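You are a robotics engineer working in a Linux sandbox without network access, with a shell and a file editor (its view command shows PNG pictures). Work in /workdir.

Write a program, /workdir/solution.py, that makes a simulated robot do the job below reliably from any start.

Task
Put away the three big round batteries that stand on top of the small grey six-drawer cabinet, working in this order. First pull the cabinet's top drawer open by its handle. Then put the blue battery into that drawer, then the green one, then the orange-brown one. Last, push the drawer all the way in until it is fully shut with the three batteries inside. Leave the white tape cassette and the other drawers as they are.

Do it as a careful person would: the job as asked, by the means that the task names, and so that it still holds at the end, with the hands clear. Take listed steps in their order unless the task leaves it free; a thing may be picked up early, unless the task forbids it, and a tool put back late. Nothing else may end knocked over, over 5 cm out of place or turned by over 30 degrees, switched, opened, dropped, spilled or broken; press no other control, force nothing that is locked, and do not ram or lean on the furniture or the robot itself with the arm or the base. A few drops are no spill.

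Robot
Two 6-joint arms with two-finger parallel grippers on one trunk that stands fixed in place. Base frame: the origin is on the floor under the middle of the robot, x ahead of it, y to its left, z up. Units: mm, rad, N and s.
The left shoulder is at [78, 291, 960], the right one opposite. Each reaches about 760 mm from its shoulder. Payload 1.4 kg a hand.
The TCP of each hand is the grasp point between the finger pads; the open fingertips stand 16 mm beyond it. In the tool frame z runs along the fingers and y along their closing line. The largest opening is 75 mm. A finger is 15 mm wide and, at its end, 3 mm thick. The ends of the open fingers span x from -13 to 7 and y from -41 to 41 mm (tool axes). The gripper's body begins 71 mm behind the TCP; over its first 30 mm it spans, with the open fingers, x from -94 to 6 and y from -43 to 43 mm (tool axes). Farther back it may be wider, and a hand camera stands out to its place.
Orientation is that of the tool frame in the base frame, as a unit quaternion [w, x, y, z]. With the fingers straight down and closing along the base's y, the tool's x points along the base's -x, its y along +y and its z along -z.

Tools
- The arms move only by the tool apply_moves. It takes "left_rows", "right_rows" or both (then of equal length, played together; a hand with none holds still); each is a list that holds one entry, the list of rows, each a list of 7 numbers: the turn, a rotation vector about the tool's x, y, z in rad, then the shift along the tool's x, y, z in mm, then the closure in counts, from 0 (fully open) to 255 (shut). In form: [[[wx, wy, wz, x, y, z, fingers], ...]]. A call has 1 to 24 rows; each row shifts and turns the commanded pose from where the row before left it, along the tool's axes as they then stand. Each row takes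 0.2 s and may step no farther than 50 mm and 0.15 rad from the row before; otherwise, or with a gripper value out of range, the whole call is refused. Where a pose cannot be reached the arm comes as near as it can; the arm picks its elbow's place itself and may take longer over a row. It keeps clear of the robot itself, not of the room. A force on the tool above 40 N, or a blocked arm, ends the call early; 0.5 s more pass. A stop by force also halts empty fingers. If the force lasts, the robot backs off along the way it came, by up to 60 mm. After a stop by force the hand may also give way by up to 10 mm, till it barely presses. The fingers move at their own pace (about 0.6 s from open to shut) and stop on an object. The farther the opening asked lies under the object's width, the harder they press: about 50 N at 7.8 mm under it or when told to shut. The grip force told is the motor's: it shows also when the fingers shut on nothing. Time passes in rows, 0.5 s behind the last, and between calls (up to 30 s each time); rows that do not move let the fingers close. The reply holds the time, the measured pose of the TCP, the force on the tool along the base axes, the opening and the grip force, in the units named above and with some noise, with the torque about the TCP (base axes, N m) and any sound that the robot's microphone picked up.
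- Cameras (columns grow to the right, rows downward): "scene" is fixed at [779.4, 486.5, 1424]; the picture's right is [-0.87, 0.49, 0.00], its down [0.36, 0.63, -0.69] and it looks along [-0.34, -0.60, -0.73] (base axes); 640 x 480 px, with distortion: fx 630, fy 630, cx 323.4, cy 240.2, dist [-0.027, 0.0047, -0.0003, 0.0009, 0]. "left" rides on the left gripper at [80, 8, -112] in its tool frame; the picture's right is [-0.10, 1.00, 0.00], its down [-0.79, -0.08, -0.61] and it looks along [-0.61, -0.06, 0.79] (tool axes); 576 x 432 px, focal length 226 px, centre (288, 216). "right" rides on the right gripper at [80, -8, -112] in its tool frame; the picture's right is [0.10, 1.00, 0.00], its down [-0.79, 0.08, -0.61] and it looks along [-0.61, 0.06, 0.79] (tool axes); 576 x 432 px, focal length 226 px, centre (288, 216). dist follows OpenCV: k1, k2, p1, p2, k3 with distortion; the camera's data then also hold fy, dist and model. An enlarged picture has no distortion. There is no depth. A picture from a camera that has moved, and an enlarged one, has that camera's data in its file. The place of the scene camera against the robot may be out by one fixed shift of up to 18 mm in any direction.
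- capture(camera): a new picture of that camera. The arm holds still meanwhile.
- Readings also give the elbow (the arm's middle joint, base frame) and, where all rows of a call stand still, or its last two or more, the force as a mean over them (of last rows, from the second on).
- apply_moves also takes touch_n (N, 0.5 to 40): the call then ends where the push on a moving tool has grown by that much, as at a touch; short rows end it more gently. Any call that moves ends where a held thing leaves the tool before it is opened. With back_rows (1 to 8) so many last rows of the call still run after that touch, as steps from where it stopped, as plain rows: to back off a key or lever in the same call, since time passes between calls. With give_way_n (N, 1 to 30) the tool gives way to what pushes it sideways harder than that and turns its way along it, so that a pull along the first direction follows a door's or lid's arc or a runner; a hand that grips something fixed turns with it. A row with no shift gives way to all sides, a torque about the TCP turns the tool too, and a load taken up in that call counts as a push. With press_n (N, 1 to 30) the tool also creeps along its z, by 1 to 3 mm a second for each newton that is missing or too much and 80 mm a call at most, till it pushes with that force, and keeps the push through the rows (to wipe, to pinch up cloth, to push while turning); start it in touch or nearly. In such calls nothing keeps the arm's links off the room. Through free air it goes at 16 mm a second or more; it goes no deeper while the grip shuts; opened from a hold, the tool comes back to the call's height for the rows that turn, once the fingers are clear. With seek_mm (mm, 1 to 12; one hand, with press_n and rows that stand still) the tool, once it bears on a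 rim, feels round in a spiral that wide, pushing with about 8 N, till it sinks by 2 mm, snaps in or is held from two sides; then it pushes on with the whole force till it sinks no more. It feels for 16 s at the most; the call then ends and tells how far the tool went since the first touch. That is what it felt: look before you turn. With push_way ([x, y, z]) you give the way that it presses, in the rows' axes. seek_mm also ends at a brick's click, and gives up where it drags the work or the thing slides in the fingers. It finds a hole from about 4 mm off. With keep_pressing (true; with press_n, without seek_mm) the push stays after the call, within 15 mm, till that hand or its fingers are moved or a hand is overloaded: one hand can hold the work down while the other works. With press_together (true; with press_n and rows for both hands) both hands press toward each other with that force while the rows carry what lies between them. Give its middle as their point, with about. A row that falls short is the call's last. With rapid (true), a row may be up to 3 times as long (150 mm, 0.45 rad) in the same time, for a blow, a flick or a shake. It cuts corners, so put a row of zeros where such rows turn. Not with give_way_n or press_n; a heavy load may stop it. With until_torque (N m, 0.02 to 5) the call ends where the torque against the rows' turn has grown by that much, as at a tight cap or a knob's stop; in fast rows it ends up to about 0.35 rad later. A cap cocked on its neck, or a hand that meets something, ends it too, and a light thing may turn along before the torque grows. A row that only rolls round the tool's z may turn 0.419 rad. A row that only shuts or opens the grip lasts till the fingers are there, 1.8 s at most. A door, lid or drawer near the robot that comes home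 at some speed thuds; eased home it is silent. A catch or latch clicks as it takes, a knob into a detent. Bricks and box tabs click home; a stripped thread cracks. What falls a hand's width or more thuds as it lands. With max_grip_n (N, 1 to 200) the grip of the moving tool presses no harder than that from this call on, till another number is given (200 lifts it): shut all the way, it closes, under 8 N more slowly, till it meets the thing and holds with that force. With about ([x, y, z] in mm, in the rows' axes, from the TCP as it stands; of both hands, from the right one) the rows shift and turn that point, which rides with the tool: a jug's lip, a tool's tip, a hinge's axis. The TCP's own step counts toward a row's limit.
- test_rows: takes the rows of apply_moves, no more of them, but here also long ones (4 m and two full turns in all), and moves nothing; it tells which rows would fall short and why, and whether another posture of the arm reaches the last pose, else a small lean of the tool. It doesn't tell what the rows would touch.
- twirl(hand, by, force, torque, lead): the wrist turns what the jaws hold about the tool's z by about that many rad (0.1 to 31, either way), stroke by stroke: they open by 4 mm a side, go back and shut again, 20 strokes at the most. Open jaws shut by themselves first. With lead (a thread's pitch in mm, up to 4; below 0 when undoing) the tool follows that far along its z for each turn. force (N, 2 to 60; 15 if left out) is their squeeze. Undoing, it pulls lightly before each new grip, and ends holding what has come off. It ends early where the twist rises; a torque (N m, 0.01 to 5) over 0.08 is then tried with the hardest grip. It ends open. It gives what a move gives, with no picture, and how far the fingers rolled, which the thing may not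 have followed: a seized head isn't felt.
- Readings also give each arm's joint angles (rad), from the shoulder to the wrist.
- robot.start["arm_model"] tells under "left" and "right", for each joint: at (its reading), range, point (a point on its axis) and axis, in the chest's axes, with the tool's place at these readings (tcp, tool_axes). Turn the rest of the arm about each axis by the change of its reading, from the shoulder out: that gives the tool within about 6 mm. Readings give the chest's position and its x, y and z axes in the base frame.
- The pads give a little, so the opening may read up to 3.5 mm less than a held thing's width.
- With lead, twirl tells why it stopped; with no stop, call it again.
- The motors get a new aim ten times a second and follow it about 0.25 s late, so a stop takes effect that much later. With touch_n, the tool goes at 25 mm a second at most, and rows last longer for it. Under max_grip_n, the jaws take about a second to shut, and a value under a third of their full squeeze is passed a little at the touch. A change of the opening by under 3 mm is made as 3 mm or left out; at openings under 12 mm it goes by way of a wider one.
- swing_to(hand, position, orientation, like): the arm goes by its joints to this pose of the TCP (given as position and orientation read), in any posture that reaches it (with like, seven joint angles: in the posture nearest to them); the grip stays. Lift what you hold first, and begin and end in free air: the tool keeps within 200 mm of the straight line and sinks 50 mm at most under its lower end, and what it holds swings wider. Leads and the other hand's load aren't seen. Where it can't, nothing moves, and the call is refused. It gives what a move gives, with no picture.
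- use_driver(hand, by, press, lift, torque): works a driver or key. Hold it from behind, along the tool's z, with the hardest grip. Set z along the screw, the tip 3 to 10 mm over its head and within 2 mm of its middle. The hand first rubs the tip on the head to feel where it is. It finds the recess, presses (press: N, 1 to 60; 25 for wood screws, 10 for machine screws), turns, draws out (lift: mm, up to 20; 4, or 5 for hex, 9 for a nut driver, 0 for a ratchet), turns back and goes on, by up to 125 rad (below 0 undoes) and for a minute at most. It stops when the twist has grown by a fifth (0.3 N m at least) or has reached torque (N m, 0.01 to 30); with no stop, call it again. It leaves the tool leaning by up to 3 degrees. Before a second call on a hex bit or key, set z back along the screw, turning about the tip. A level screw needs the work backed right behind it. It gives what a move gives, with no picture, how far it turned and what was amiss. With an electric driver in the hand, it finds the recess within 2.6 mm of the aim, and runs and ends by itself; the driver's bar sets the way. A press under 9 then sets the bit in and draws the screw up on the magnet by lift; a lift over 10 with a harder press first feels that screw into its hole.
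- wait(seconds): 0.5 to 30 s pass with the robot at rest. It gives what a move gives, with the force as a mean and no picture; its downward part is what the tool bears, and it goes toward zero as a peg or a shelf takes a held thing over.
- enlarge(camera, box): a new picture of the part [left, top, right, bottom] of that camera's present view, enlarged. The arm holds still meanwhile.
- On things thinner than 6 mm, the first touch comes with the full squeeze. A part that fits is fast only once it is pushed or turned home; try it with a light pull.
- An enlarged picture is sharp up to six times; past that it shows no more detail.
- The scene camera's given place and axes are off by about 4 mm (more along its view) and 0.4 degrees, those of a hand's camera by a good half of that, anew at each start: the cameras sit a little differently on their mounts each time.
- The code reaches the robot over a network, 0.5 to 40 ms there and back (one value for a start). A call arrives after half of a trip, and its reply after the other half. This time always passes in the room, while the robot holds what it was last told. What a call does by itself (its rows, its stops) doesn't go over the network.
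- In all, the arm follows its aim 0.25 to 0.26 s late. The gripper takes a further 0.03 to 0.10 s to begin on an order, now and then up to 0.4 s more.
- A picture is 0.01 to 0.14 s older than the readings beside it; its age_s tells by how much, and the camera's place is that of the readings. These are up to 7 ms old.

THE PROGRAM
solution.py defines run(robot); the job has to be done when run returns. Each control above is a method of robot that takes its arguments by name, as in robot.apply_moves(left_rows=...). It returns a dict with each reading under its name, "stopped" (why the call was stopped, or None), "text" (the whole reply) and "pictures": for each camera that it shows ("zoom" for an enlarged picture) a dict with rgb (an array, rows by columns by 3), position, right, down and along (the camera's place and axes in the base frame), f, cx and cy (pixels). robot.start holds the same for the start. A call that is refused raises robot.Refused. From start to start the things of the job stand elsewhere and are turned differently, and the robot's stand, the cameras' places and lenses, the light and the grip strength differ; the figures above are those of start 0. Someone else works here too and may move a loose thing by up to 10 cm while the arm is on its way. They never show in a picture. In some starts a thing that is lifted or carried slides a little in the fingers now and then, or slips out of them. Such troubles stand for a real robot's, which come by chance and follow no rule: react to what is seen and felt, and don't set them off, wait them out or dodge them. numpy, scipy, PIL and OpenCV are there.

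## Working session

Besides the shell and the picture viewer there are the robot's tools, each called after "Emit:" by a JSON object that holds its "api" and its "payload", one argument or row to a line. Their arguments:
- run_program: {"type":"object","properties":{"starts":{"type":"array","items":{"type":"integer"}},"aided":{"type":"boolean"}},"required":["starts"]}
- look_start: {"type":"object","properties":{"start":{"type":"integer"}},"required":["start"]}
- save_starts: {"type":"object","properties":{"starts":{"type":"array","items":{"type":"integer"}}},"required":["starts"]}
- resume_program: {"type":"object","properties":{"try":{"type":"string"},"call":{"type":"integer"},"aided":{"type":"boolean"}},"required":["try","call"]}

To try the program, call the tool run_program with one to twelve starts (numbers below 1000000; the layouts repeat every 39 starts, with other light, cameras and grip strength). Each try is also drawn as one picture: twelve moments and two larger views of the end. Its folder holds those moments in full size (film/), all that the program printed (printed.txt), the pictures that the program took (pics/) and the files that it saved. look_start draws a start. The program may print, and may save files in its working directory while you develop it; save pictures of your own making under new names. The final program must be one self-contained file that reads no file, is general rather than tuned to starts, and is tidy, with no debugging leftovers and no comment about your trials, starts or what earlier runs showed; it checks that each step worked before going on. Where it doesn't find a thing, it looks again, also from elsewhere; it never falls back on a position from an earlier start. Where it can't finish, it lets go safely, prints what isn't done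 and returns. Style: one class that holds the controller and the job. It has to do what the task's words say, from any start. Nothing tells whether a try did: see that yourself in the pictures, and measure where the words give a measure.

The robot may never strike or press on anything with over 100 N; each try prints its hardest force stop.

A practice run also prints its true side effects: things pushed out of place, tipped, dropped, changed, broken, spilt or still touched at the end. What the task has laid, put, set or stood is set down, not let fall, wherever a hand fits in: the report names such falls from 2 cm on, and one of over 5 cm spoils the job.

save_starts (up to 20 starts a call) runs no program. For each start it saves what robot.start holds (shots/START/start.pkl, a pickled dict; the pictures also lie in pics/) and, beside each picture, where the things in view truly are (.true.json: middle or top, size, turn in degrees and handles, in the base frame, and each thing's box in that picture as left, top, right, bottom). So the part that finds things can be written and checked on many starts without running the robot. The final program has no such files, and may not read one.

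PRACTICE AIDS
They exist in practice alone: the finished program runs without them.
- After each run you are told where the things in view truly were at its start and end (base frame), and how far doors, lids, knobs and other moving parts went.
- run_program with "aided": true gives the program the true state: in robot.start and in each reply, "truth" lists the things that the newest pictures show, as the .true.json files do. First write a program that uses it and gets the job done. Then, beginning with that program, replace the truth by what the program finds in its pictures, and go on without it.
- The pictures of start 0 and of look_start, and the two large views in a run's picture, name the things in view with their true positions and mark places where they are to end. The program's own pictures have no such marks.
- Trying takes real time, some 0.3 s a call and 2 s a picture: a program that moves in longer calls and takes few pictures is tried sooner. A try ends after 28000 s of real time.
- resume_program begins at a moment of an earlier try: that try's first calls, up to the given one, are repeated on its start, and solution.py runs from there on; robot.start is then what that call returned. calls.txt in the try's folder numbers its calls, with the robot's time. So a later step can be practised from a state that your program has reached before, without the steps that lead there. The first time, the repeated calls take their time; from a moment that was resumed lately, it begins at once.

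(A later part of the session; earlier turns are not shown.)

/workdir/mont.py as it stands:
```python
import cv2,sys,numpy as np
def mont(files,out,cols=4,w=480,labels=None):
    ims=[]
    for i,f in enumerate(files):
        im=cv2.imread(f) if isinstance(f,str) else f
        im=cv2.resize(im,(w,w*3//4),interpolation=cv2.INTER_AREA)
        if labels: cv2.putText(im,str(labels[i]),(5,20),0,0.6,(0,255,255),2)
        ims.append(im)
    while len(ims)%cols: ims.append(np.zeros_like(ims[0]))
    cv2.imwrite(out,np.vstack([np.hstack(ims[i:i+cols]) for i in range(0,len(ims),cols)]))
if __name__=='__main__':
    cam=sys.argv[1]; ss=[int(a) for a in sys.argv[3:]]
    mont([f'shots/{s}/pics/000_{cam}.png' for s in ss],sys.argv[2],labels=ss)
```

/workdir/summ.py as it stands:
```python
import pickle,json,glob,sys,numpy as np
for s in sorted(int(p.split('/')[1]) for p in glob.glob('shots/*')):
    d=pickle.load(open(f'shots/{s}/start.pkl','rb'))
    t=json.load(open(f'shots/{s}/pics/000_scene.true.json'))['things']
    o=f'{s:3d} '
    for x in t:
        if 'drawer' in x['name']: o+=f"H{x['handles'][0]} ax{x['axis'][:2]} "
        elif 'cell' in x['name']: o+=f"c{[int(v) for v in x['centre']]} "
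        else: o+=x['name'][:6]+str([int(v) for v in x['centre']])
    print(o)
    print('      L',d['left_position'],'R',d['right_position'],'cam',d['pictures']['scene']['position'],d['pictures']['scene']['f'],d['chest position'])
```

View /workdir/v/m1.jpg

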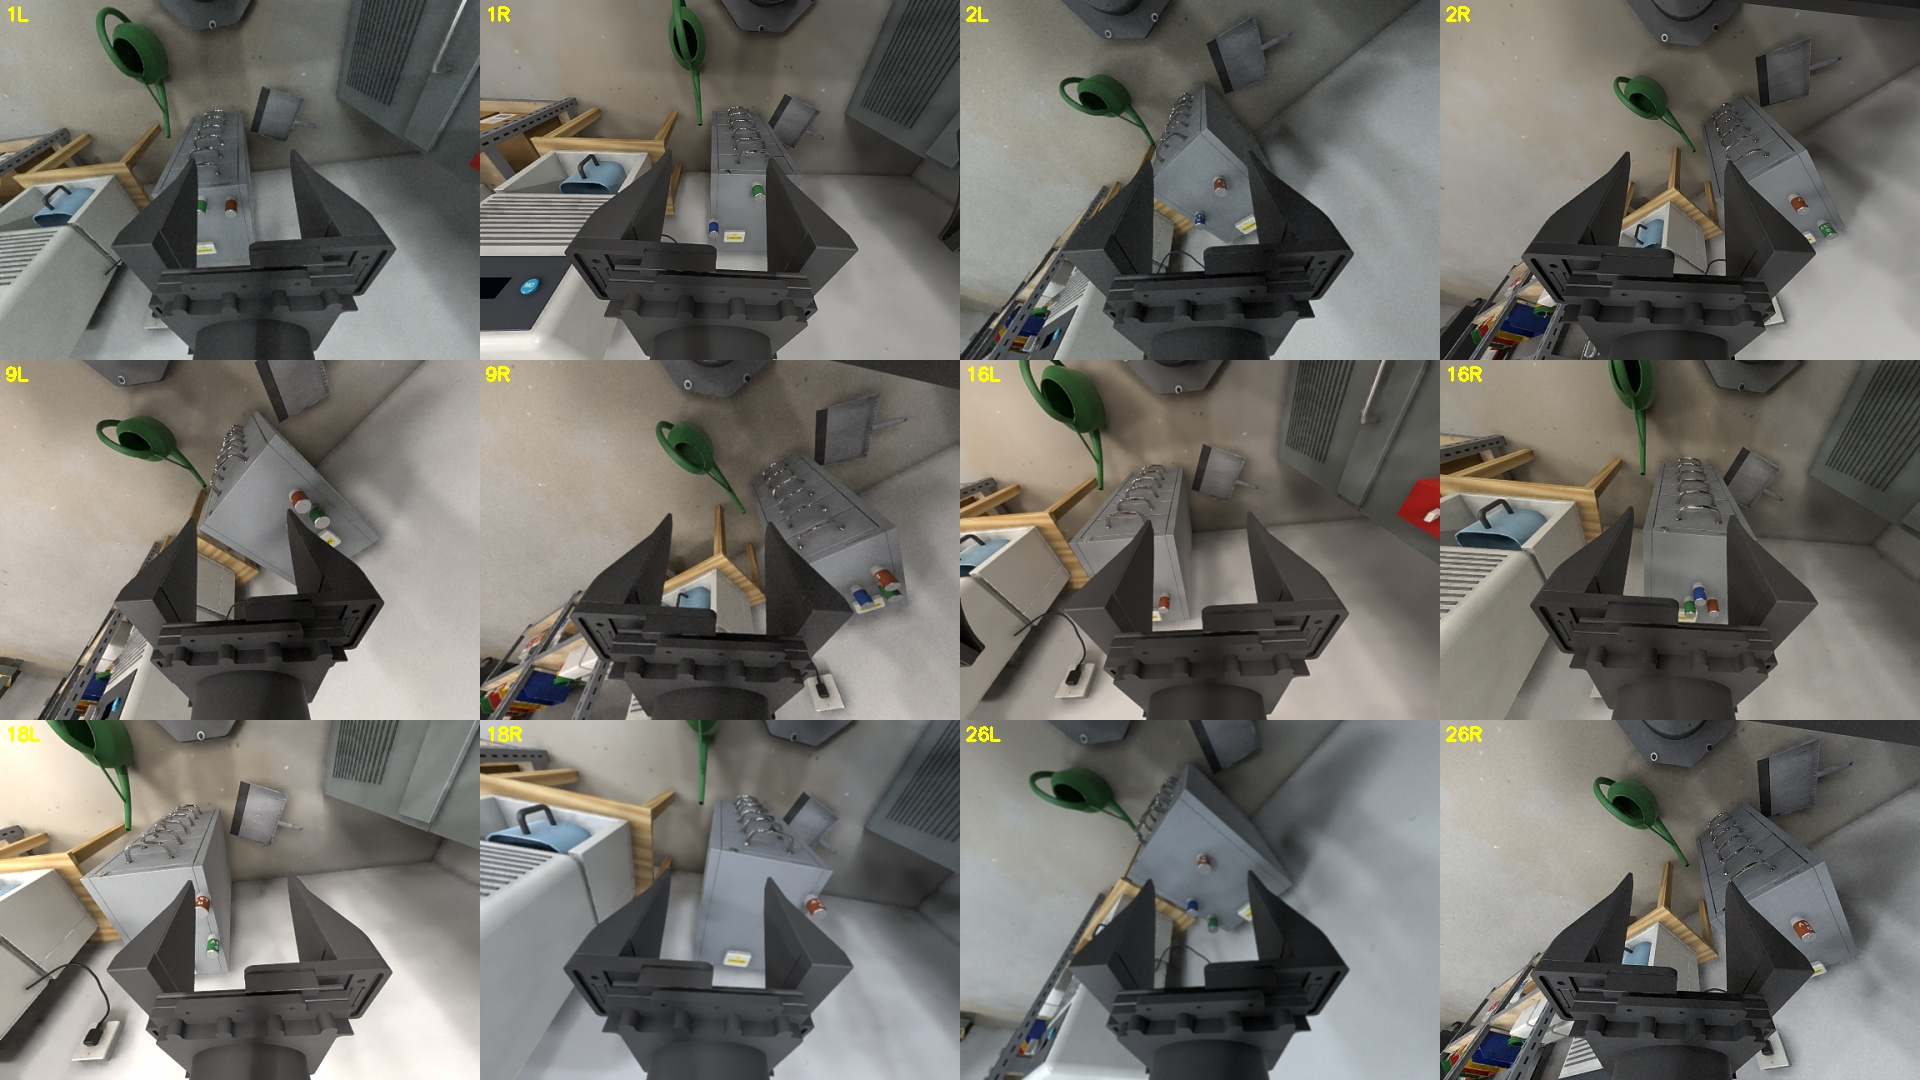

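```bash
cd /workdir; cat > solution.py <<'E'
import pickle, numpy as np
from scipy.spatial.transform import Rotation as Rot
LOG=[]
def proj(p,X):
    d=np.asarray(X,float)-p['position']; z=d@p['along']
    return np.array([p['cx']+p['f']*(d@p['right'])/z,p['cy']+p['f']*(d@p['down'])/z])
def run(robot):
    s=robot.start
    print(s['truth'])
    H=np.array([t for t in (s['truth']['things'] if isinstance(s['truth'],dict) else s['truth']) if 'drawer' in t['name']][0]['handles'][0])
    def zoom(cam,X,w):
        p=s['pictures'][cam]; u=proj(p,X); h=w*3/4
        r=robot.enlarge(camera=cam,box=[int(u[0]-w/2),int(u[1]-h/2),int(u[0]+w/2),int(u[1]+h/2)])
        LOG.append(r); print(r['text']); print({k:(v.shape if k=='rgb' else v) for k,v in r['pictures']['zoom'].items()}, r.keys())
    zoom('scene',H+[20,0,0],130)
    zoom('scene',H+[200,0,50],320)
    zoom('right',H,140)
    zoom('left',H,140)
    r=robot.test_rows(right_rows=[[[0,-1.0,0,-300,0,100,0],[0,0,0,0,0,100,0],[0,0,0,0,0,100,0]]]); print(r)
    r=robot.apply_moves(right_rows=[[[0,0,0,-20,10,20,0]]*4]); print(r['text'], r.keys(), r['pictures'].keys())
    LOG.append(r)
    r=robot.wait(seconds=1); print(r['text'])
    r=robot.capture(camera='right'); print(r['text'],r.keys(),r['truth'])
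    LOG.append(r)
    pickle.dump(LOG,open('log.pkl','wb'))
E
```

```text
(no output)
```

Emit:
{"api": "run_program", "payload": {
  "starts": [1],
  "aided": true
}}

```text
start 1: the program ran to its end; ended at 3 s after 8 calls; force stops 0; side effects: none; picture: runs/003_start1/film.png
truly, at the start (base frame, mm): top manuals cabinet drawer middle [698.0, -70.0, 537.0], slid to 0.0 (shut 0.0, open 315.0); d cell middle [789.0, -197.0, 650.0], turned 92.0 degrees; d cell middle [621.0, -68.0, 650.0], turned 101.0 degrees; d cell middle [632.0, 19.0, 650.0], turned 133.0 degrees; dehumidifier power button middle [612.0, -515.0, 920.0], slid to -0.0 (shut 0.0, open 4.0)
truly, at the end (base frame, mm): top manuals cabinet drawer middle [698.0, -70.0, 537.0], slid to 0.0 (shut 0.0, open 315.0); d cell middle [789.0, -197.0, 650.0], turned 92.0 degrees; d cell middle [621.0, -68.0, 650.0], turned 101.0 degrees; d cell middle [632.0, 19.0, 650.0], turned 133.0 degrees; dehumidifier power button middle [612.0, -515.0, 920.0], slid to -0.0 (shut 0.0, open 4.0)
truly, parts that move: top manuals cabinet drawer slides from 0 (shut) to 315 (open) mm: 0 at the start, 0 to 0 on the way, 0 at the end; dehumidifier power button slides from 0 (shut) to 4 (open) mm: -0 at the start, -0 to -0 on the way, -0 at the end
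right_orientation: [0.0, -0.002, 1.0, 0.005]
right_ft_force: [-6.9, -2.9, -1.6]
right_torque: [-0.02, 0.03, 0.06]
right_width: 75.0
right_finger_force: 0.0
right_joint angles: [0.323, 0.611, 0.0, 1.389, 1.14, 1.56, 0.318]
right_elbow: [222.1, -245.9, 1175.8]
right joints allow a turn about the tool's z of: [1.745, -2.443]
chest position: [-0.0, -0.1, 960.1]
chest axes: [[1.0, 0.0, 0.0], [0.0, 1.0, 0.0], [0.0, 0.0, 1.0]] dict_keys(['stopped', 'text', 'time', 'left_position', 'left_orientation', 'left_ft_force', 'left_torque', 'left_width', 'left_finger_force', 'left_joint angles', 'left_elbow', 'right_position', 'right_orientation', 'right_ft_force', 'right_torque', 'right_width', 'right_finger_force', 'right_joint angles', 'right_elbow', "right joints allow a turn about the tool's z of", 'chest position', 'chest axes', 'truth', 'pictures']) dict_keys([])
time: 3.0
left_position: [323.2, 86.0, 913.4]
left_orientation: [0.003, 0.002, 1.0, 0.002]
left_ft_force: [0.5, 0.1, -0.4]
left_mean force: [0.17, 0.06, -0.14]
left_torque: [0.0, -0.01, -0.01]
left_width: 75.0
left_finger_force: 0.1
left_joint angles: [0.611, 0.412, 0.0, 1.588, 1.136, 1.578, 0.609]
left_elbow: [163.1, 228.1, 1202.0]
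right_position: [413.7, -165.6, 888.9]
right_orientation: [0.0, -0.002, 1.0, 0.005]
right_ft_force: [-5.0, -1.3, -0.5]
right_mean force: [-5.23, -2.14, -0.6]
right_torque: [0.02, -0.01, 0.04]
right_width: 75.0
right_finger_force: 0.0
right_joint angles: [0.323, 0.609, 0.0, 1.389, 1.138, 1.56, 0.319]
right_elbow: [222.1, -245.9, 1175.8]
chest position: [-0.0, -0.1, 960.1]
chest axes: [[1.0, 0.0, 0.0], [0.0, 1.0, 0.0], [0.0, 0.0, 1.0]]
taken dict_keys(['stopped', 'text', 'taken', 'truth', 'pictures']) [{'name': 'top manuals cabinet drawer', 'centre': [698.0, -70.0, 537.0], 'handles': [[540.0, -70.0, 552.0]], 'moves': 'slides', 'axis': [-1.0, 0.0, 0.0], 'now': 0.0, 'shut_open': [0.0, 315.0]}, {'name': 'd cell', 'centre': [789.0, -197.0, 650.0], 'size': [33.0, 33.0, 60.0], 'yaw': 92.0, 'tilt': 0, 'foot_top_z': [620.0, 680.0]}, {'name': 'd cell', 'centre': [621.0, -68.0, 650.0], 'size': [33.0, 33.0, 60.0], 'yaw': 101.0, 'tilt': 0, 'foot_top_z': [620.0, 680.0]}, {'name': 'd cell', 'centre': [632.0, 19.0, 650.0], 'size': [33.0, 33.0, 60.0], 'yaw': 133.0, 'tilt': 0, 'foot_top_z': [620.0, 680.0]}, {'name': 'dehumidifier power button', 'centre': [612.0, -515.0, 920.0], 'handles': [[608.0, -515.0, 920.0]], 'moves': 'slides', 'axis': [1.0, 0.0, 0.0], 'now': -0.0, 'shut_open': [0.0, 4.0]}]
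```

```bash
cd /workdir; ls runs runs/003_start1 runs/003_start1/*/; cat runs/003_start1/calls.txt; grep -v "^\[{" runs/003_start1/printed.txt | cut -c1-700 | head -24
```

```text
runs:
003_start1

runs/003_start1:
calls.txt
film
film.png
log.pkl
pics
printed.txt
solution.py

runs/003_start1/film/:
00_0s.png
01_0s.png
02_0s.png
03_0s.png
04_0s.png
05_0s.png
06_3s.png
07_3s.png
08_3s.png
09_3s.png
10_3s.png
11_3s.png

runs/003_start1/pics/:
000_left.json
000_left.png
000_right.json
000_right.png
000_scene.json
000_scene.png
001_zoom.json
001_zoom.png
002_zoom.json
002_zoom.png
003_zoom.json
003_zoom.png
004_zoom.json
004_zoom.png
008_right.json
008_right.png
1 0.1 s enlarge
2 0.1 s enlarge
3 0.1 s enlarge
4 0.1 s enlarge
5 0.2 s test_rows
6 1.5 s apply_moves
7 3.0 s wait
8 3.0 s capture
4.91 times; it has an f, cx and cy of its own
{'position': array([ 144.8, -733.1, 1288.6]), 'right': array([ 0.8511, -0.5249,  0.    ]), 'down': array([-0.2902, -0.4706, -0.8333]), 'along': array([ 0.4374,  0.7092, -0.5529]), 'f': 3095.3, 'cx': 307.3, 'cy': -288.3, 'age_s': 0.115, 'rgb': (480, 640, 3)} dict_keys(['stopped', 'text', '4.91 times; it has an f, cx and cy of its own', 'truth', 'pictures'])
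1.99 times; it has an f, cx and cy of its own
{'position': array([ 144.8, -733.1, 1288.6]), 'right': array([ 0.8511, -0.5249,  0.    ]), 'down': array([-0.2902, -0.4706, -0.8333]), 'along': array([ 0.4374,  0.7092, -0.5529]), 'f': 1253.7, 'cx': 140.6, 'cy': 142.0, 'age_s': 0.112, 'rgb': (480, 640, 3)} dict_keys(['stopped', 'text', '1.99 times; it has an f, cx and cy of its own', 'truth', 'pictures'])
4.11 times; it has an f, cx and cy of its own
{'position': array([ 257.3, -213.1, 1077.8]), 'right': array([-0.0982,  0.9952,  0.0098]), 'down': array([0.787 , 0.0717, 0.6129]), 'along': array([ 0.6092,  0.0679, -0.7901]), 'f': 930.1, 'cx': 119.3, 'cy': 357.9, 'age_s': 0.125, 'rgb': (432, 576, 3)} dict_keys(['stopped', 'text', '4.11 times; it has an f, cx and cy of its own', 'truth', 'pictures'])
4.11 times; it has an f, cx and cy of its own
{'position': array([ 243.1,   93.1, 1025.1]), 'right': array([0.1005, 0.995 , 0.0035]), 'down': array([ 0.7824, -0.0812,  0.6175]), 'along': array([ 0.6146, -0.0593, -0.7866]), 'f': 930.1, 'cx': 510.2, 'cy': 296.2, 'age_s': 0.12, 'rgb': (432, 576, 3)} dict_keys(['stopped', 'text', '4.11 times; it has an f, cx and cy of its own', 'truth', 'pictures'])
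{'stopped': None, 'text': 'right hand would fall short: row 3 (row 3: the arm is stretched; short by 46.0 mm and 0.0 rad; no clear posture reaches the last pose from here)', 'right hand would fall short': 'row 3 (row 3: the arm is stretched; short by 46.0 mm and 0.0 rad; no clear posture reaches the last pose from here)', 'truth': [{'name': 'top manuals cabinet drawer', 'centre': [698.0, -70.0, 537.0], 'handles': [[540.0, -70.0, 552.0]], 'moves': 'slides', 'axis': [-1.0, 0.0, 0.0], 'now': 0.0, 'shut_open': [0.0, 315.0]}, {'name': 'd cell', 'centre': [789.0, -197.0, 650.0], 'size': [33.0, 33.0, 60.0], 'yaw': 92.0, 'tilt': 0, 'foot_top_z': [620.0, 680.0]}, {'name': 'd cell', 'centre': [621.0, 
time: 1.5
left_position: [323.2, 86.0, 913.4]
left_orientation: [0.003, 0.002, 1.0, 0.002]
left_ft_force: [0.4, -0.5, 0.5]
left_torque: [0.03, 0.02, 0.03]
left_width: 75.0
left_finger_force: 0.1
left_joint angles: [0.611, 0.412, 0.0, 1.588, 1.136, 1.578, 0.609]
left_elbow: [163.1, 228.1, 1202.0]
right_position: [413.7, -165.8, 888.8]
right_orientation: [0.0, -0.002, 1.0, 0.005]
right_ft_force: [-6.9, -2.9, -1.6]
right_torque: [-0.02, 0.03, 0.06]
right_width: 75.0
right_finger_force: 0.0
```

```bash
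cd /workdir; python3 - <<'E'
from mont import mont
mont([f'runs/003_start1/pics/00{i}_zoom.png' for i in (1,2,3,4)]+['runs/003_start1/film/11_3s.png'],'v/m1.jpg',cols=3,w=640)
E
```

```text
(no output)
```

View /workdir/v/m1.jpg

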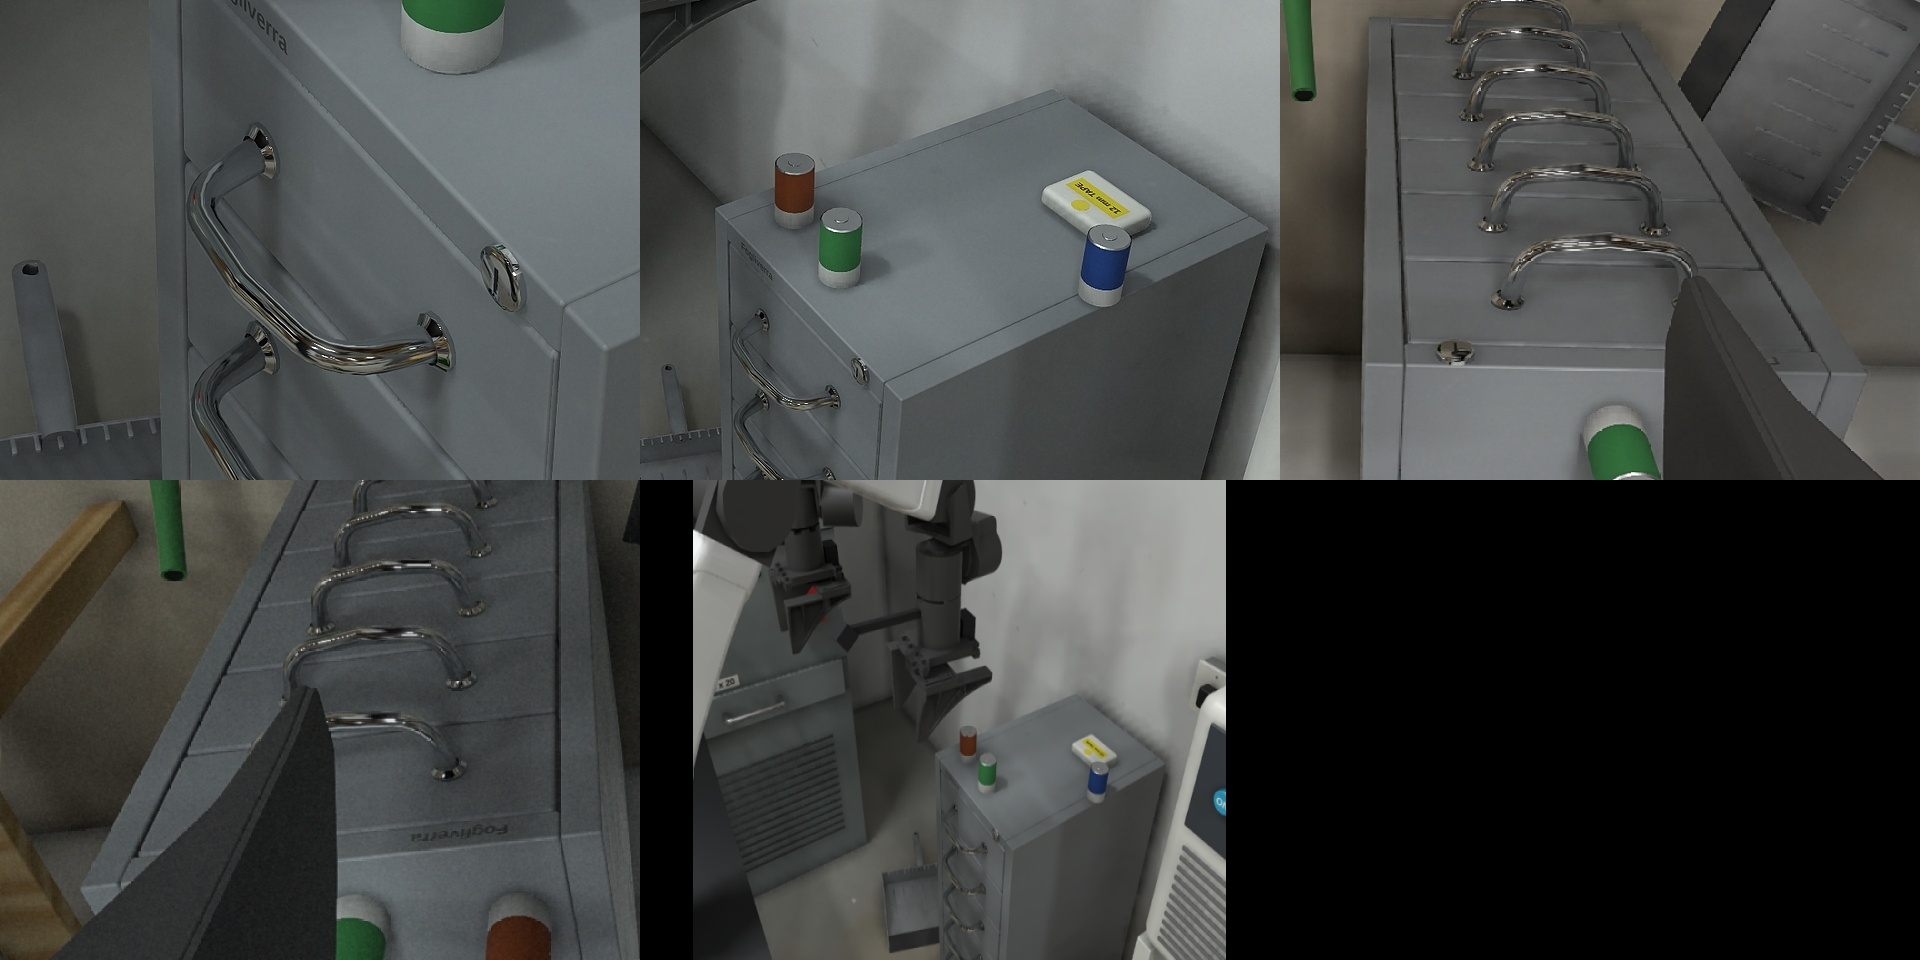

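```bash
cd /workdir
cat > g1.py <<'E'
import pickle,numpy as np
from scipy.optimize import least_squares
from scipy.spatial.transform import Rotation as Rot
L=pickle.load(open('runs/003_start1/log.pkl','rb'))
P=[l['pictures']['zoom'] for l in L[:4]]
def proj(p,X,e):
    R=Rot.from_rotvec(e[3:]).as_matrix()@np.array([p['right'],p['down'],p['along']]).T
    d=(np.asarray(X,float)-p['position']-e[:3])@R
    return np.array([p['cx']+p['f']*d[0]/d[2],p['cy']+p['f']*d[1]/d[2]])
names='x0 D W Wi zt pitch hw hz hd'.split()
def res(v):
    x0,D,W,Wi,zt,pitch,hw,hz,hd=v[:9]; e=v[9:].reshape(3,6); y=-70
    o=[(1,0,[x0,y+W,620],(76,208)),(1,0,[x0+D,y+W,620],(414,90)),(1,0,[x0+D,y-W,620],(628,230)),(1,0,[x0,y-W,620],(262,401)),
    (1,0,[632,19,679],(155,163)),(1,0,[621,-68,679],(201,220)),(1,0,[789,-197,679],(469,237)),
    (0,0,[x0,y-W,620],(606,350)),(0,0,[x0,y-Wi,620],(565,303)),(0,0,[x0,y-Wi,zt],(558,353)),(0,0,[x0,y-hw,hz],(436,341)),(0,0,[x0,y+hw,hz],(262,151)),(0,0,[x0,y+hw,hz-pitch],(260,346)),
    (0,0,[x0,y+Wi,zt-pitch],(184,157)),(0,0,[x0,y+Wi,zt-2*pitch],(187,345)),
    (2,1,[x0,y-W,620],(83,365)),(2,1,[x0,y-Wi,620],(124,366)),(2,1,[x0,y+W,620],(586,373)),(2,1,[x0,y+Wi,620],(550,373)),(2,1,[x0,y-Wi,zt],(126,344)),
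    (2,1,[x0,y-Wi,zt-pitch],(122,260)),(2,1,[x0,y+Wi,zt-pitch],(484,270)),(2,1,[x0,y-Wi,zt-2*pitch],(120,194)),(2,1,[x0,y-Wi,zt-3*pitch],(117,139)),(2,1,[x0,y-Wi,zt-4*pitch],(115,93)),(2,1,[x0,y-Wi,zt-5*pitch],(113,55)),
    (2,1,[x0,y-hw,hz],(228,300)),(2,1,[x0,y-hw,hz-pitch],(213,226)),(2,1,[x0,y+hw,hz-pitch],(376,229)),(2,1,[x0-hd,y,hz],(325,241)),(2,1,[x0-hd,y,hz-pitch],(298,172)),
    (3,2,[x0,y-W,620],(82,408)),(3,2,[x0,y+Wi,620],(562,360)),(3,2,[x0,y+W,620],(600,356)),(3,2,[x0,y+Wi,zt],(561,330)),(3,2,[x0,y+hw,hz],(448,292)),(3,2,[x0,y+hw,hz-pitch],(461,201)),(3,2,[x0,y+hw,hz-2*pitch],(471,128)),(3,2,[x0,y-hw,hz-2*pitch],(321,148)),(3,2,[x0,y-Wi,zt-pitch],(187,275))]
    r=[proj(P[i],X,e[c])-u for i,c,X,u in o]
    return np.concatenate(r+[e[0]/[10,10,10,.007,.007,.007],e[1]/[10,10,10,.06,.06,.06],e[2]/[10,10,10,.06,.06,.06]])
s=least_squares(res,np.r_[585,400,145,125,600,95,55,552,45,np.zeros(18)])
print(dict(zip(names,s.x.round(1)))); e=s.x[9:].reshape(3,6); print(e[:,:3].round(1),np.degrees(e[:,3:]).round(2)); print(s.fun.round(1))
E
python3 g1.py
```

```text
{'x0': np.float64(579.1), 'D': np.float64(402.3), 'W': np.float64(141.5), 'Wi': np.float64(119.5), 'zt': np.float64(599.5), 'pitch': np.float64(96.7), 'hw': np.float64(56.6), 'hz': np.float64(552.5), 'hd': np.float64(42.8)}
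[[  1.3  -6.4  -9.9]
 [ 10.    4.3 -47. ]
 [ 17.6  -7.1 -53.8]] [[ 0.69 -0.68  0.01]
 [ 0.2   1.1  -3.77]
 [-1.78 -0.14 -3.59]]
[-1.7  0.7 -2.   1.4  2.5  0.2 -0.9 -1.   0.9  1.8  0.8 -0.4 -1.2 -0.5
 -1.3 -1.4 -3.2  1.6  0.6  0.9  4.8  0.7  2.3 -1.9  5.2  1.6 -4.6 -0.6
 -3.1 -2.   2.5  0.6  1.1  0.3  2.1  1.2 -0.4  0.6 -1.6  0.7 -0.4 -1.8
 -2.4 -4.4 -0.5 -2.8  0.7 -1.2  1.3  1.2  2.2  3.  -2.8  1.7 -2.5 -0.4
 -4.7  0.1  3.1  1.8  2.2 -0.9  1.   0.4 -2.2 -0.7  2.9 -1.2 -1.8  3.
  1.3 -0.9 -0.1 -1.  -1.1  0.9  1.1  0.9 -1.2 -1.3  0.1 -0.6 -1.   1.7
 -1.7  0.   1.   0.4 -4.7  0.1  0.3 -1.1  1.8 -0.7 -5.4 -0.5 -0.  -1. ]
```

```bash
cd /workdir; cat > g2.py <<'E'
import pickle,json,numpy as np,cv2
from mont import mont
def proj(p,X):
    d=np.asarray(X,float)-p['position']; z=d@p['along']
    return np.stack([p['cx']+p['f']*(d@p['right'])/z,p['cy']+p['f']*(d@p['down'])/z],-1)
ims=[]
for s in range(39):
    d=pickle.load(open(f'shots/{s}/start.pkl','rb'))
    o=f'{s} '
    for c in ('left','right'):
        p=d['pictures'][c]
        t=json.load(open(f'shots/{s}/pics/000_{c}.true.json'))['things']
        o+=f" | {c} f{p['f']} {p.get('dist','')}"
        for x in t:
            if 'cell' in x['name'] and 'box' in x:
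                b=x['box']; o+=str((np.array([b[0]+b[2],b[1]+b[3]])/2-proj(p,x['centre'])).round(0))
    if s<14: print(o)
L=pickle.load(open('runs/003_start1/log.pkl','rb'))
for p in [l['pictures']['zoom'] for l in L[1:4]]+[L[5]['pictures']['right']]:
    im=p['rgb'][...,::-1].copy()
    for a,b in [((580,-210,620),(580,70,620)),((580,-210,620),(980,-210,620)),((580,70,620),(980,70,620)),((980,-210,620),(980,70,620)),((580,-210,620),(580,-210,0)),((580,70,620),(580,70,0)),((580,-210,0),(580,70,0))]:
        cv2.line(im,tuple(proj(p,a).astype(int)),tuple(proj(p,b).astype(int)),(0,0,255),1)
    ims.append(im)
mont(ims,'v/m1.jpg',cols=2,w=640)
E
python3 g2.py
```

```text
0  | left f226.1 [ 5. -6.][-1. -5.] | right f226.1 [-3.  2.][-3.  3.]
1  | left f226.1 [ 7. -0.][ 5. -1.] | right f226.1 [7. 4.][5. 1.]
2  | left f226.1 [-13.   2.][-9.  4.] | right f226.1 [13.  4.][11.  3.]
3  | left f226.1 [1. 9.] | right f226.1 [-1. 11.][ 3. 11.]
4  | left f226.1 [-1.  9.] | right f226.1 [11.  2.][11.  2.][10.  2.]
5  | left f226.1 [-6. -5.][-4. -1.] | right f226.1 [ 1. -4.][ 1. -4.][ 2. -6.]
6  | left f226.1 [0. 9.] | right f226.1 [-8.  3.][1. 8.]
7  | left f226.1 [-9. 13.][-8.  5.] | right f226.1 [  8. -12.][  9. -18.]
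8  | left f226.1 [ 3. -8.][-8. -3.] | right f226.1 [4. 6.]
9  | left f226.1 [ 1. -2.][ 1. -3.] | right f226.1 [-21.  -2.][-24.   1.][-22.  -0.]
10  | left f226.1 [-12.   3.][-6.  3.][-12.   2.] | right f226.1 [0. 6.][-1.  5.]
11  | left f226.1 [ 7. -3.][-1.  2.] | right f226.1 [ -3. -11.][ -3. -11.]
12  | left f226.1 [ 5. -7.] | right f226.1 [-5.  0.][-4. -1.]
13  | left f226.1 [12. -2.][11. -2.] | right f226.1 [-4. -3.][-7. -4.]
```

View /workdir/v/m1.jpg

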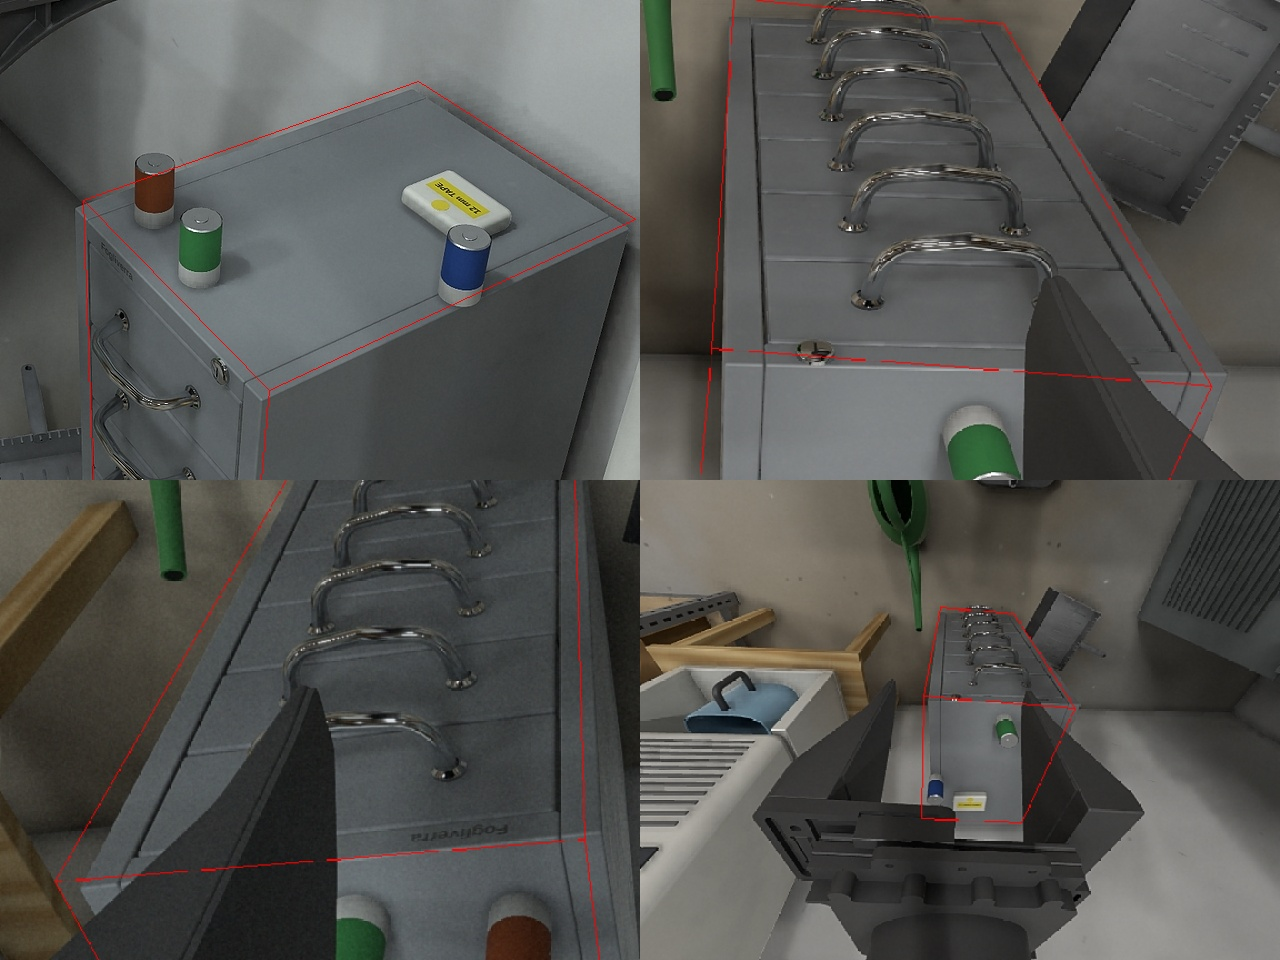

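```bash
cd /workdir; sed -i 's/r=\[proj(P\[i\],X,e\[c\])-u for/r=[proj(P[i],X,e[c])-np.array(u)*(0.9 if c else 1) for/' g1.py; python3 g1.py
cat > kin.py <<'E'
import pickle,numpy as np
from scipy.spatial.transform import Rotation as Rot
for s in (0,1,2):
  m=pickle.load(open(f'shots/{s}/start.pkl','rb'))['arm_model']
  for h in ('left','right'):
    a=m[h]; P=np.array(a['point']); A=np.array(a['axis']); q=np.array(a['at']); t=np.array(a['tcp']); R=np.array(a['tool_axes']).T
    tgt=np.array([0,0,0,0,0,np.pi/2,0])
    for j in range(7):
        if j==2: continue
        r=Rot.from_rotvec(A[j]*(tgt[j]-q[j])).as_matrix()
        P[j+1:]=(P[j+1:]-P[j])@r.T+P[j]; A[j+1:]=A[j+1:]@r.T; t=r@(t-P[j])+P[j]; R=r@R
    if s<2: print(h,P.round(1).tolist(),A.round(2).tolist(),t.round(1),R.T.round(2).tolist())
E
python3 kin.py
```

```text
{'x0': np.float64(580.9), 'D': np.float64(400.4), 'W': np.float64(139.3), 'Wi': np.float64(116.9), 'zt': np.float64(598.7), 'pitch': np.float64(97.2), 'hw': np.float64(55.2), 'hz': np.float64(551.5), 'hd': np.float64(41.4)}
[[ 2.2  8.6 -5.1]
 [ 3.1  5.8  2.7]
 [-7.3 -3.1 -0.5]] [[-0.11 -0.71 -0.2 ]
 [ 0.87  1.22 -3.44]
 [ 0.44 -0.96 -1.56]]
[-0.7 -0.5 -1.2 -0.4  0.9 -0.3 -0.7 -1.   0.   0.6  0.5 -0.2  0.1  1.2
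 -0.6 -1.3 -3.5  0.2 -0.5  1.   3.8  0.6  3.9 -0.9  4.8  2.3 -3.5 -0.
 -3.8 -1.6  1.   0.2  1.1 -0.1  1.4  0.3 -1.8 -0.3 -1.4  0.1 -0.6 -0.8
 -0.1 -3.  -0.9 -1.6 -0.  -0.8  0.3  0.5  0.9  1.  -1.9  1.9 -1.2  0.7
 -2.2  1.2  2.4  1.2  2.9 -0.5  0.8  1.1 -2.6 -1.2  1.9 -1.7 -2.   2.3
  2.8 -0.1  1.2  0.2  0.2  0.9  0.2 -0.6 -2.4 -1.   0.2  0.9 -0.5 -0.3
 -1.8 -0.5  0.3  0.6  0.3  0.3  0.4 -1.  -0.7 -0.3 -0.   0.1 -0.3 -0.5]
left [[60.0, 300.0, -40.9], [80.0, 300.0, 0.0], [80.0, 300.0, 0.0], [80.0, 300.0, 264.0], [20.0, 300.0, 509.0], [-19.6, 300.0, 583.0], [20.0, 300.1, 618.3]] [[0.0, 0.0, -1.0], [0.0, 1.0, 0.0], [0.0, 0.0, 0.0], [0.0, 1.0, 0.0], [0.0, 1.0, -0.0], [-1.0, 0.0, 0.0], [-0.0, -0.0, -1.0]] [ 64.1 300.1 749.4] [[1.0, -0.0, -0.0], [0.0, 1.0, 0.0], [0.0, 0.0, 1.0]]
right [[60.0, -300.0, -40.9], [80.0, -300.0, -0.0], [80.0, -300.0, -0.0], [80.0, -299.9, 264.0], [19.9, -300.0, 509.0], [-19.6, -300.0, 583.0], [19.9, -300.0, 618.3]] [[0.0, 0.0, 1.0], [-0.0, 1.0, 0.0], [0.0, 0.0, 0.0], [-0.0, 1.0, 0.0], [-0.0, 1.0, 0.0], [1.0, 0.0, 0.0], [-0.0, -0.0, 1.0]] [  63.9 -300.   749.4] [[1.0, 0.0, 0.0], [0.0, 1.0, 0.0], [-0.0, -0.0, 1.0]]
left [[60.0, 300.0, -40.9], [80.0, 300.0, 0.0], [80.0, 300.0, 0.0], [80.0, 299.9, 264.0], [20.1, 300.0, 509.1], [-19.4, 300.0, 583.0], [20.1, 300.0, 618.4]] [[0.0, 0.0, -1.0], [0.0, 1.0, 0.0], [0.0, 0.0, 0.0], [0.0, 1.0, -0.0], [0.0, 1.0, -0.0], [-1.0, 0.0, -0.0], [0.0, 0.0, -1.0]] [ 64.1 300.  749.4] [[1.0, -0.0, 0.0], [0.0, 1.0, 0.0], [-0.0, -0.0, 1.0]]
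right [[60.0, -300.0, -40.9], [80.0, -299.9, 0.0], [80.0, -299.9, 0.0], [80.0, -300.0, 264.0], [19.9, -300.0, 509.0], [-19.5, -300.0, 583.1], [20.0, -300.0, 618.3]] [[0.0, 0.0, 1.0], [-0.0, 1.0, 0.0], [0.0, 0.0, 0.0], [-0.0, 1.0, -0.0], [-0.0, 1.0, 0.0], [1.0, 0.0, -0.0], [0.0, -0.0, 1.0]] [  64.  -300.1  749.3] [[1.0, 0.0, -0.0], [-0.0, 1.0, 0.0], [0.0, -0.0, 1.0]]
```

```bash
cd /workdir
cat > lib0.py <<'E'
import pickle, numpy as np, cv2
from scipy.spatial.transform import Rotation as Rot
np.set_printoptions(precision=2,suppress=True,linewidth=160)
def rot(v): return Rot.from_rotvec(v).as_matrix()
def rv(R): return Rot.from_matrix(R).as_rotvec()
def Rz(a): return rot([0,0,a])
def Ry(a): return rot([0,a,0])
def Rx(a): return rot([a,0,0])
def aim(az,tilt,roll=0): return Rz(az)@Ry(np.pi-tilt)@Rz(roll)
SH={'left':np.array([60.,300,960]),'right':np.array([60.,-300,960])}
def ik(h,p,R):
    W=p-R@[44,0,166.4]-SH[h]; a=np.arctan2(W[1],W[0])
    phi,b,g=Rot.from_matrix(Rz(-a)@R).as_euler('YXZ'); phi%=2*np.pi
    r=np.hypot(W[0],W[1])-20-74*np.sin(phi); z=W[2]-74*np.cos(phi); d=np.hypot(r,z)
    L1,L2=264,252.24
    e=np.arccos(np.clip((d*d-L1*L1-L2*L2)/(2*L1*L2),-1,1))
    q2=np.arctan2(r,z)-np.arctan2(L2*np.sin(e),L1+L2*np.cos(e)); q4=e+0.2402
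    s=-1 if h=='left' else 1
    return np.array([s*a,q2,0,q4,phi-q2-q4,np.pi/2+s*b,s*g]),d
class Dev:
    def __init__(s,robot):
        s.r=robot; s.last=robot.start; s.log=[]; s.cmd={h:s.pose(h) for h in SH}; s.g={h:round(255*(1-robot.start[h+'_width']/75)) for h in SH}
        s.truth=robot.start.get('truth')
    def pose(s,h):
        q=s.last[h+'_orientation']; return np.array(s.last[h+'_position']),Rot.from_quat([*q[1:],q[0]]).as_matrix()
    def go(s,h,p=None,R=None,g=None,step=30,hold=0,show=True,**k):
        p0,R0=s.cmd[h]; p=p0 if p is None else np.array(p,float); R=R0 if R is None else R
        if g is not None: s.g[h]=g
        w=rv(R0.T@R); n=int(max(1,np.ceil(np.linalg.norm(p-p0)/step),np.ceil(np.linalg.norm(w)/.13)))
        rows=[[*(w/n),*((R0@rot(w*i/n)).T@(p-p0)/n),s.g[h]] for i in range(n)]+[[0]*6+[s.g[h]]]*hold
        rows=[[float(x) for x in r] for r in rows]
        for i in range(0,len(rows),24):
            s.last=s.r.apply_moves(**{h+'_rows':[rows[i:i+24]]},**k)
            if s.last['stopped']: break
        s.cmd[h]=(p,R)
        if show: s.show(h)
        if s.last['stopped']: print('STOP',s.last['stopped'],[l for l in s.last['text'].split('\n') if not l.startswith(('left_','right_','chest','time'))]); s.cmd[h]=s.pose(h)
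        return s.last
    def show(s,h):
        p,R=s.pose(h); c=s.cmd[h]; L=s.last
        print(L['time'],h[0],'cmd',c[0],'err',p-c[0],np.degrees(rv(R@c[1].T)),'F',L[h+'_ft_force'],'w',L[h+'_width'],L[h+'_finger_force'],'d %.1f %.1f'%(ik(h,*c)[1],ik(h,p,R)[1]),L.get('sound',''))
    def pic(s,cam,box=None,tag=''):
        r=s.r.capture(camera=cam) if box is None else s.r.enlarge(camera=cam,box=[int(b) for b in box])
        p=list(r['pictures'].values())[0]
        s.log.append(dict(cam=cam,pic=p,tag=tag,truth=r.get('truth'),read={k:v for k,v in s.last.items() if k not in('pictures','text')}))
        return p
    def save(s): pickle.dump(s.log,open('log.pkl','wb'))
    def cab(s):
        t=[t for t in s.truth if 'drawer' in t['name']][0]; a=-np.array(t['axis']); a/=np.linalg.norm(a)
        o=np.array(t['handles'][0])+(40+t['now'])*a; o[2]=0
        return o,np.arctan2(a[1],a[0])
E
cat > e1.py <<'E'
def run(robot):
    d=Dev(robot); o,yaw=d.cab(); h='right'
    for hh in SH: print(ik(hh,*d.pose(hh))[0],robot.start[hh+'_joint angles'])
    d.go('left',[300,300,950])
    p=d.cmd[h][0]
    d.go(h,p+[60,0,-60])
    for i in range(3): d.go(h)
    for i in range(8): d.go(h,d.cmd[h][0]+[-2,0,0])
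    for i in range(6): d.go(h,d.cmd[h][0]+[0,2,0])
    az=np.arctan2(103,729); u=np.array([np.cos(az),np.sin(az),0])
    for tl,r,z in [(30,420,800),(45,500,780),(45,560,740),(60,640,760),(65,700,740),(65,725,740),(65,732,740),(65,738,740),(65,744,740),(65,750,740),(65,700,740),(45,500,780)]:
        d.go(h,SH[h]*[1,1,0]+u*r+[0,0,z],aim(az,np.radians(tl))); print(d.last[h+'_joint angles'],[l for l in d.last['text'].split('\n') if not l.startswith(('left_','right_','chest','time'))])
        if r<=700: d.pic(h)
    for roll in (-90,90):
      for x,z in [(-120,760),(-80,660)]:
        d.go(h,o+[x,0,z],aim(0,np.radians(25),np.radians(roll))); print(d.last[h+'_joint angles']); d.pic(h)
      d.pic('scene')
      d.go(h,o+[-150,0,800],aim(0,np.radians(25),0)); d.pic(h)
    d.go(h,[300,-300,950],aim(0,0))
    h='left'
    for x,y,z,az,tl,roll in [(-150,50,850,-30,30,0),(-50,50,780,-30,45,0),(30,50,740,-30,55,0),(-150,0,800,0,25,0),(-120,0,760,0,25,90),(-90,0,680,0,25,90),(-150,0,800,0,25,0),(-120,0,760,0,25,-90),(-90,0,680,0,25,-90)]:
        d.go(h,o+[x,y,z],aim(*np.radians([az,tl,roll]))); print(d.last[h+'_joint angles']); d.pic(h)
    d.save()
E
cat lib0.py e1.py > solution.py
```

```text
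(no output)
```

Emit:
{"api": "run_program", "payload": {
  "starts": [1],
  "aided": true
}}

```text
start 1: the program ran to its end; ended at 66 s after 71 calls; force stops 0; side effects: none; picture: runs/004_start1/film.png
truly, at the start (base frame, mm): top manuals cabinet drawer middle [698.0, -70.0, 537.0], slid to 0.0 (shut 0.0, open 315.0); d cell middle [789.0, -197.0, 650.0], turned 92.0 degrees; d cell middle [621.0, -68.0, 650.0], turned 101.0 degrees; d cell middle [632.0, 19.0, 650.0], turned 133.0 degrees; dehumidifier power button middle [612.0, -515.0, 920.0], slid to -0.0 (shut 0.0, open 4.0)
truly, at the end (base frame, mm): top manuals cabinet drawer middle [698.0, -70.0, 537.0], slid to 0.0 (shut 0.0, open 315.0); d cell middle [789.0, -197.0, 650.0], turned 92.0 degrees; d cell middle [621.0, -68.0, 650.0], turned 101.0 degrees; d cell middle [632.0, 19.0, 650.0], turned 133.0 degrees; second manuals cabinet drawer middle [698.0, -70.0, 441.0], slid to 0.0 (shut 0.0, open 315.0); new label tape cassette middle [860.0, -117.0, 630.0], turned 90.0 degrees; dehumidifier power button middle [612.0, -515.0, 920.0], slid to -0.0 (shut 0.0, open 4.0); third manuals cabinet drawer middle [698.0, -70.0, 345.0], slid to 0.0 (shut 0.0, open 315.0)
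truly, parts that move: top manuals cabinet drawer slides from 0 (shut) to 315 (open) mm: 0 at the start, 0 to 0 on the way, 0 at the end; dehumidifier power button slides from 0 (shut) to 4 (open) mm: -0 at the start, -0 to -0 on the way, -0 at the end; furnace burner door turns from 0 (shut) to 100 (open) degrees: 0 at the start, 0 to 0 on the way, 0 at the end; second manuals cabinet drawer slides from 0 (shut) to 315 (open) mm: 0 at the start, 0 to 0 on the way, 0 at the end; third manuals cabinet drawer slides from 0 (shut) to 315 (open) mm: 0 at the start, 0 to 0 on the way, 0 at the end
 z of: [2.094, -2.094]"]
31.6 r cmd [460. -70. 760.] err [-21.6  -2.5   2.2] [ 0.48 -0.07 -0.31] F [-4.5, -4.9, 1.4] w 75.0 0.1 d 384.2 366.0 
[0.721, 0.747, 0.0, 1.808, 0.244, 1.85, -0.892]
33.0 r cmd [500. -70. 660.] err [-22.3  -2.4   5.1] [-0.44 -0.16 -0.26] F [-4.1, -3.0, 4.1] w 75.0 0.0 d 421.8 403.5 
[0.667, 1.103, 0.0, 1.588, 0.099, 1.843, -0.951]
36.1 r cmd [430. -70. 800.] err [-20.   -2.1  -4.4] [-0.48  0.04  0.6 ] F [4.3, 3.9, -1.3] w 75.0 0.1 d 371.8 355.0 
39.3 r cmd [460. -70. 760.] err [-18.   -2.1   3.9] [-0.12 -0.66  0.55] F [-1.0, -0.3, 3.5] w 75.0 0.2 d 331.2 313.0 
[0.534, 0.609, 0.0, 2.08, 0.058, 1.791, 2.051]
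40.7 r cmd [500. -70. 660.] err [-21.4  -3.2   2.2] [-0.04 -0.08 -0.18] F [-3.9, -1.4, 3.3] w 75.0 0.1 d 374.2 353.8 
[0.485, 1.005, 0.0, 1.871, -0.126, 1.773, 2.019]
43.8 r cmd [430. -70. 800.] err [-22.8  -6.2  -8.2] [-0.06  0.99 -0.25] F [-2.7, -2.4, -2.0] w 75.0 0.0 d 371.8 352.4 
46.6 r cmd [ 300. -300.  950.] err [-20.7  -3.5  -4.4] [-0.46  0.34 -0.11] F [1.1, 0.0, -1.0] w 75.0 0.2 d 350.4 332.9 
49.5 l cmd [430. -20. 850.] err [-1.7  2.6  3.1] [-0.22  0.09  0.43] F [0.5, 0.4, 0.8] w 75.0 0.0 d 406.8 404.7 
[0.73, 0.609, 0.0, 1.58, 0.438, 1.674, 0.187]
51.1 l cmd [530. -20. 780.] err [-3.1  2.2  3. ] [0.12 0.22 0.18] F [-4.5, 3.0, 1.7] w 75.0 0.1 d 410.6 408.0 
[0.611, 0.869, 0.0, 1.557, -0.061, 1.635, 0.065]
52.2 l cmd [610. -20. 740.] err [-3.3 -1.8  4.3] [-0.11  0.31 -0.02] F [-8.5, 5.4, 3.9] w 75.0 0.1 d 447.0 445.2 
[0.532, 1.147, 0.0, 1.3, -0.262, 1.578, 0.007]
54.2 l cmd [430. -70. 800.] err [-1.4  3.7 -4. ] [0.34 0.51 0.07] F [-5.8, 7.0, -0.8] w 75.0 0.1 d 466.8 465.1 
[0.824, 0.969, 0.0, 1.136, 0.742, 1.883, 0.777]
57.3 l cmd [460. -70. 760.] err [1.5 0.7 3.4] [-0.47  0.01  0.64] F [-6.7, 9.4, 1.3] w 75.0 0.1 d 489.1 489.4 
[0.894, 1.203, 0.0, 0.888, 0.764, 1.904, -0.714]
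58.5 l cmd [490. -70. 680.] err [ 1.  -1.9  5.2] [-0.28 -0.66  0.52] F [-7.5, 7.9, 3.0] w 75.0 0.1 d 510.1 510.2 
[0.859, 1.527, 0.0, 0.548, 0.761, 1.902, -0.756]
61.6 l cmd [430. -70. 800.] err [-1.8 -0.9 -7.1] [ 0.82  0.4  -0.52] F [3.7, -4.2, -2.2] w 75.0 0.1 d 466.8 468.5 
[0.833, 0.99, 0.0, 1.11, 0.749, 1.89, 0.773]
64.6 l cmd [460. -70. 760.] err [-5.2  1.1  0.7] [  6.09   0.49 -12.46] F [2.0, -2.4, -1.0] w 75.0 0.0 d 420.9 426.5 
[0.773, 0.925, 0.0, 1.436, 0.468, 1.869, 2.054]
65.7 l cmd [490. -70. 680.] err [-5.   2.4  9.4] [  5.91  -0.26 -12.01] F [-6.7, 4.7, 3.9] w 75.0 0.0 d 445.2 445.6 
[0.731, 1.159, 0.0, 1.295, 0.353, 1.862, 2.019]
```

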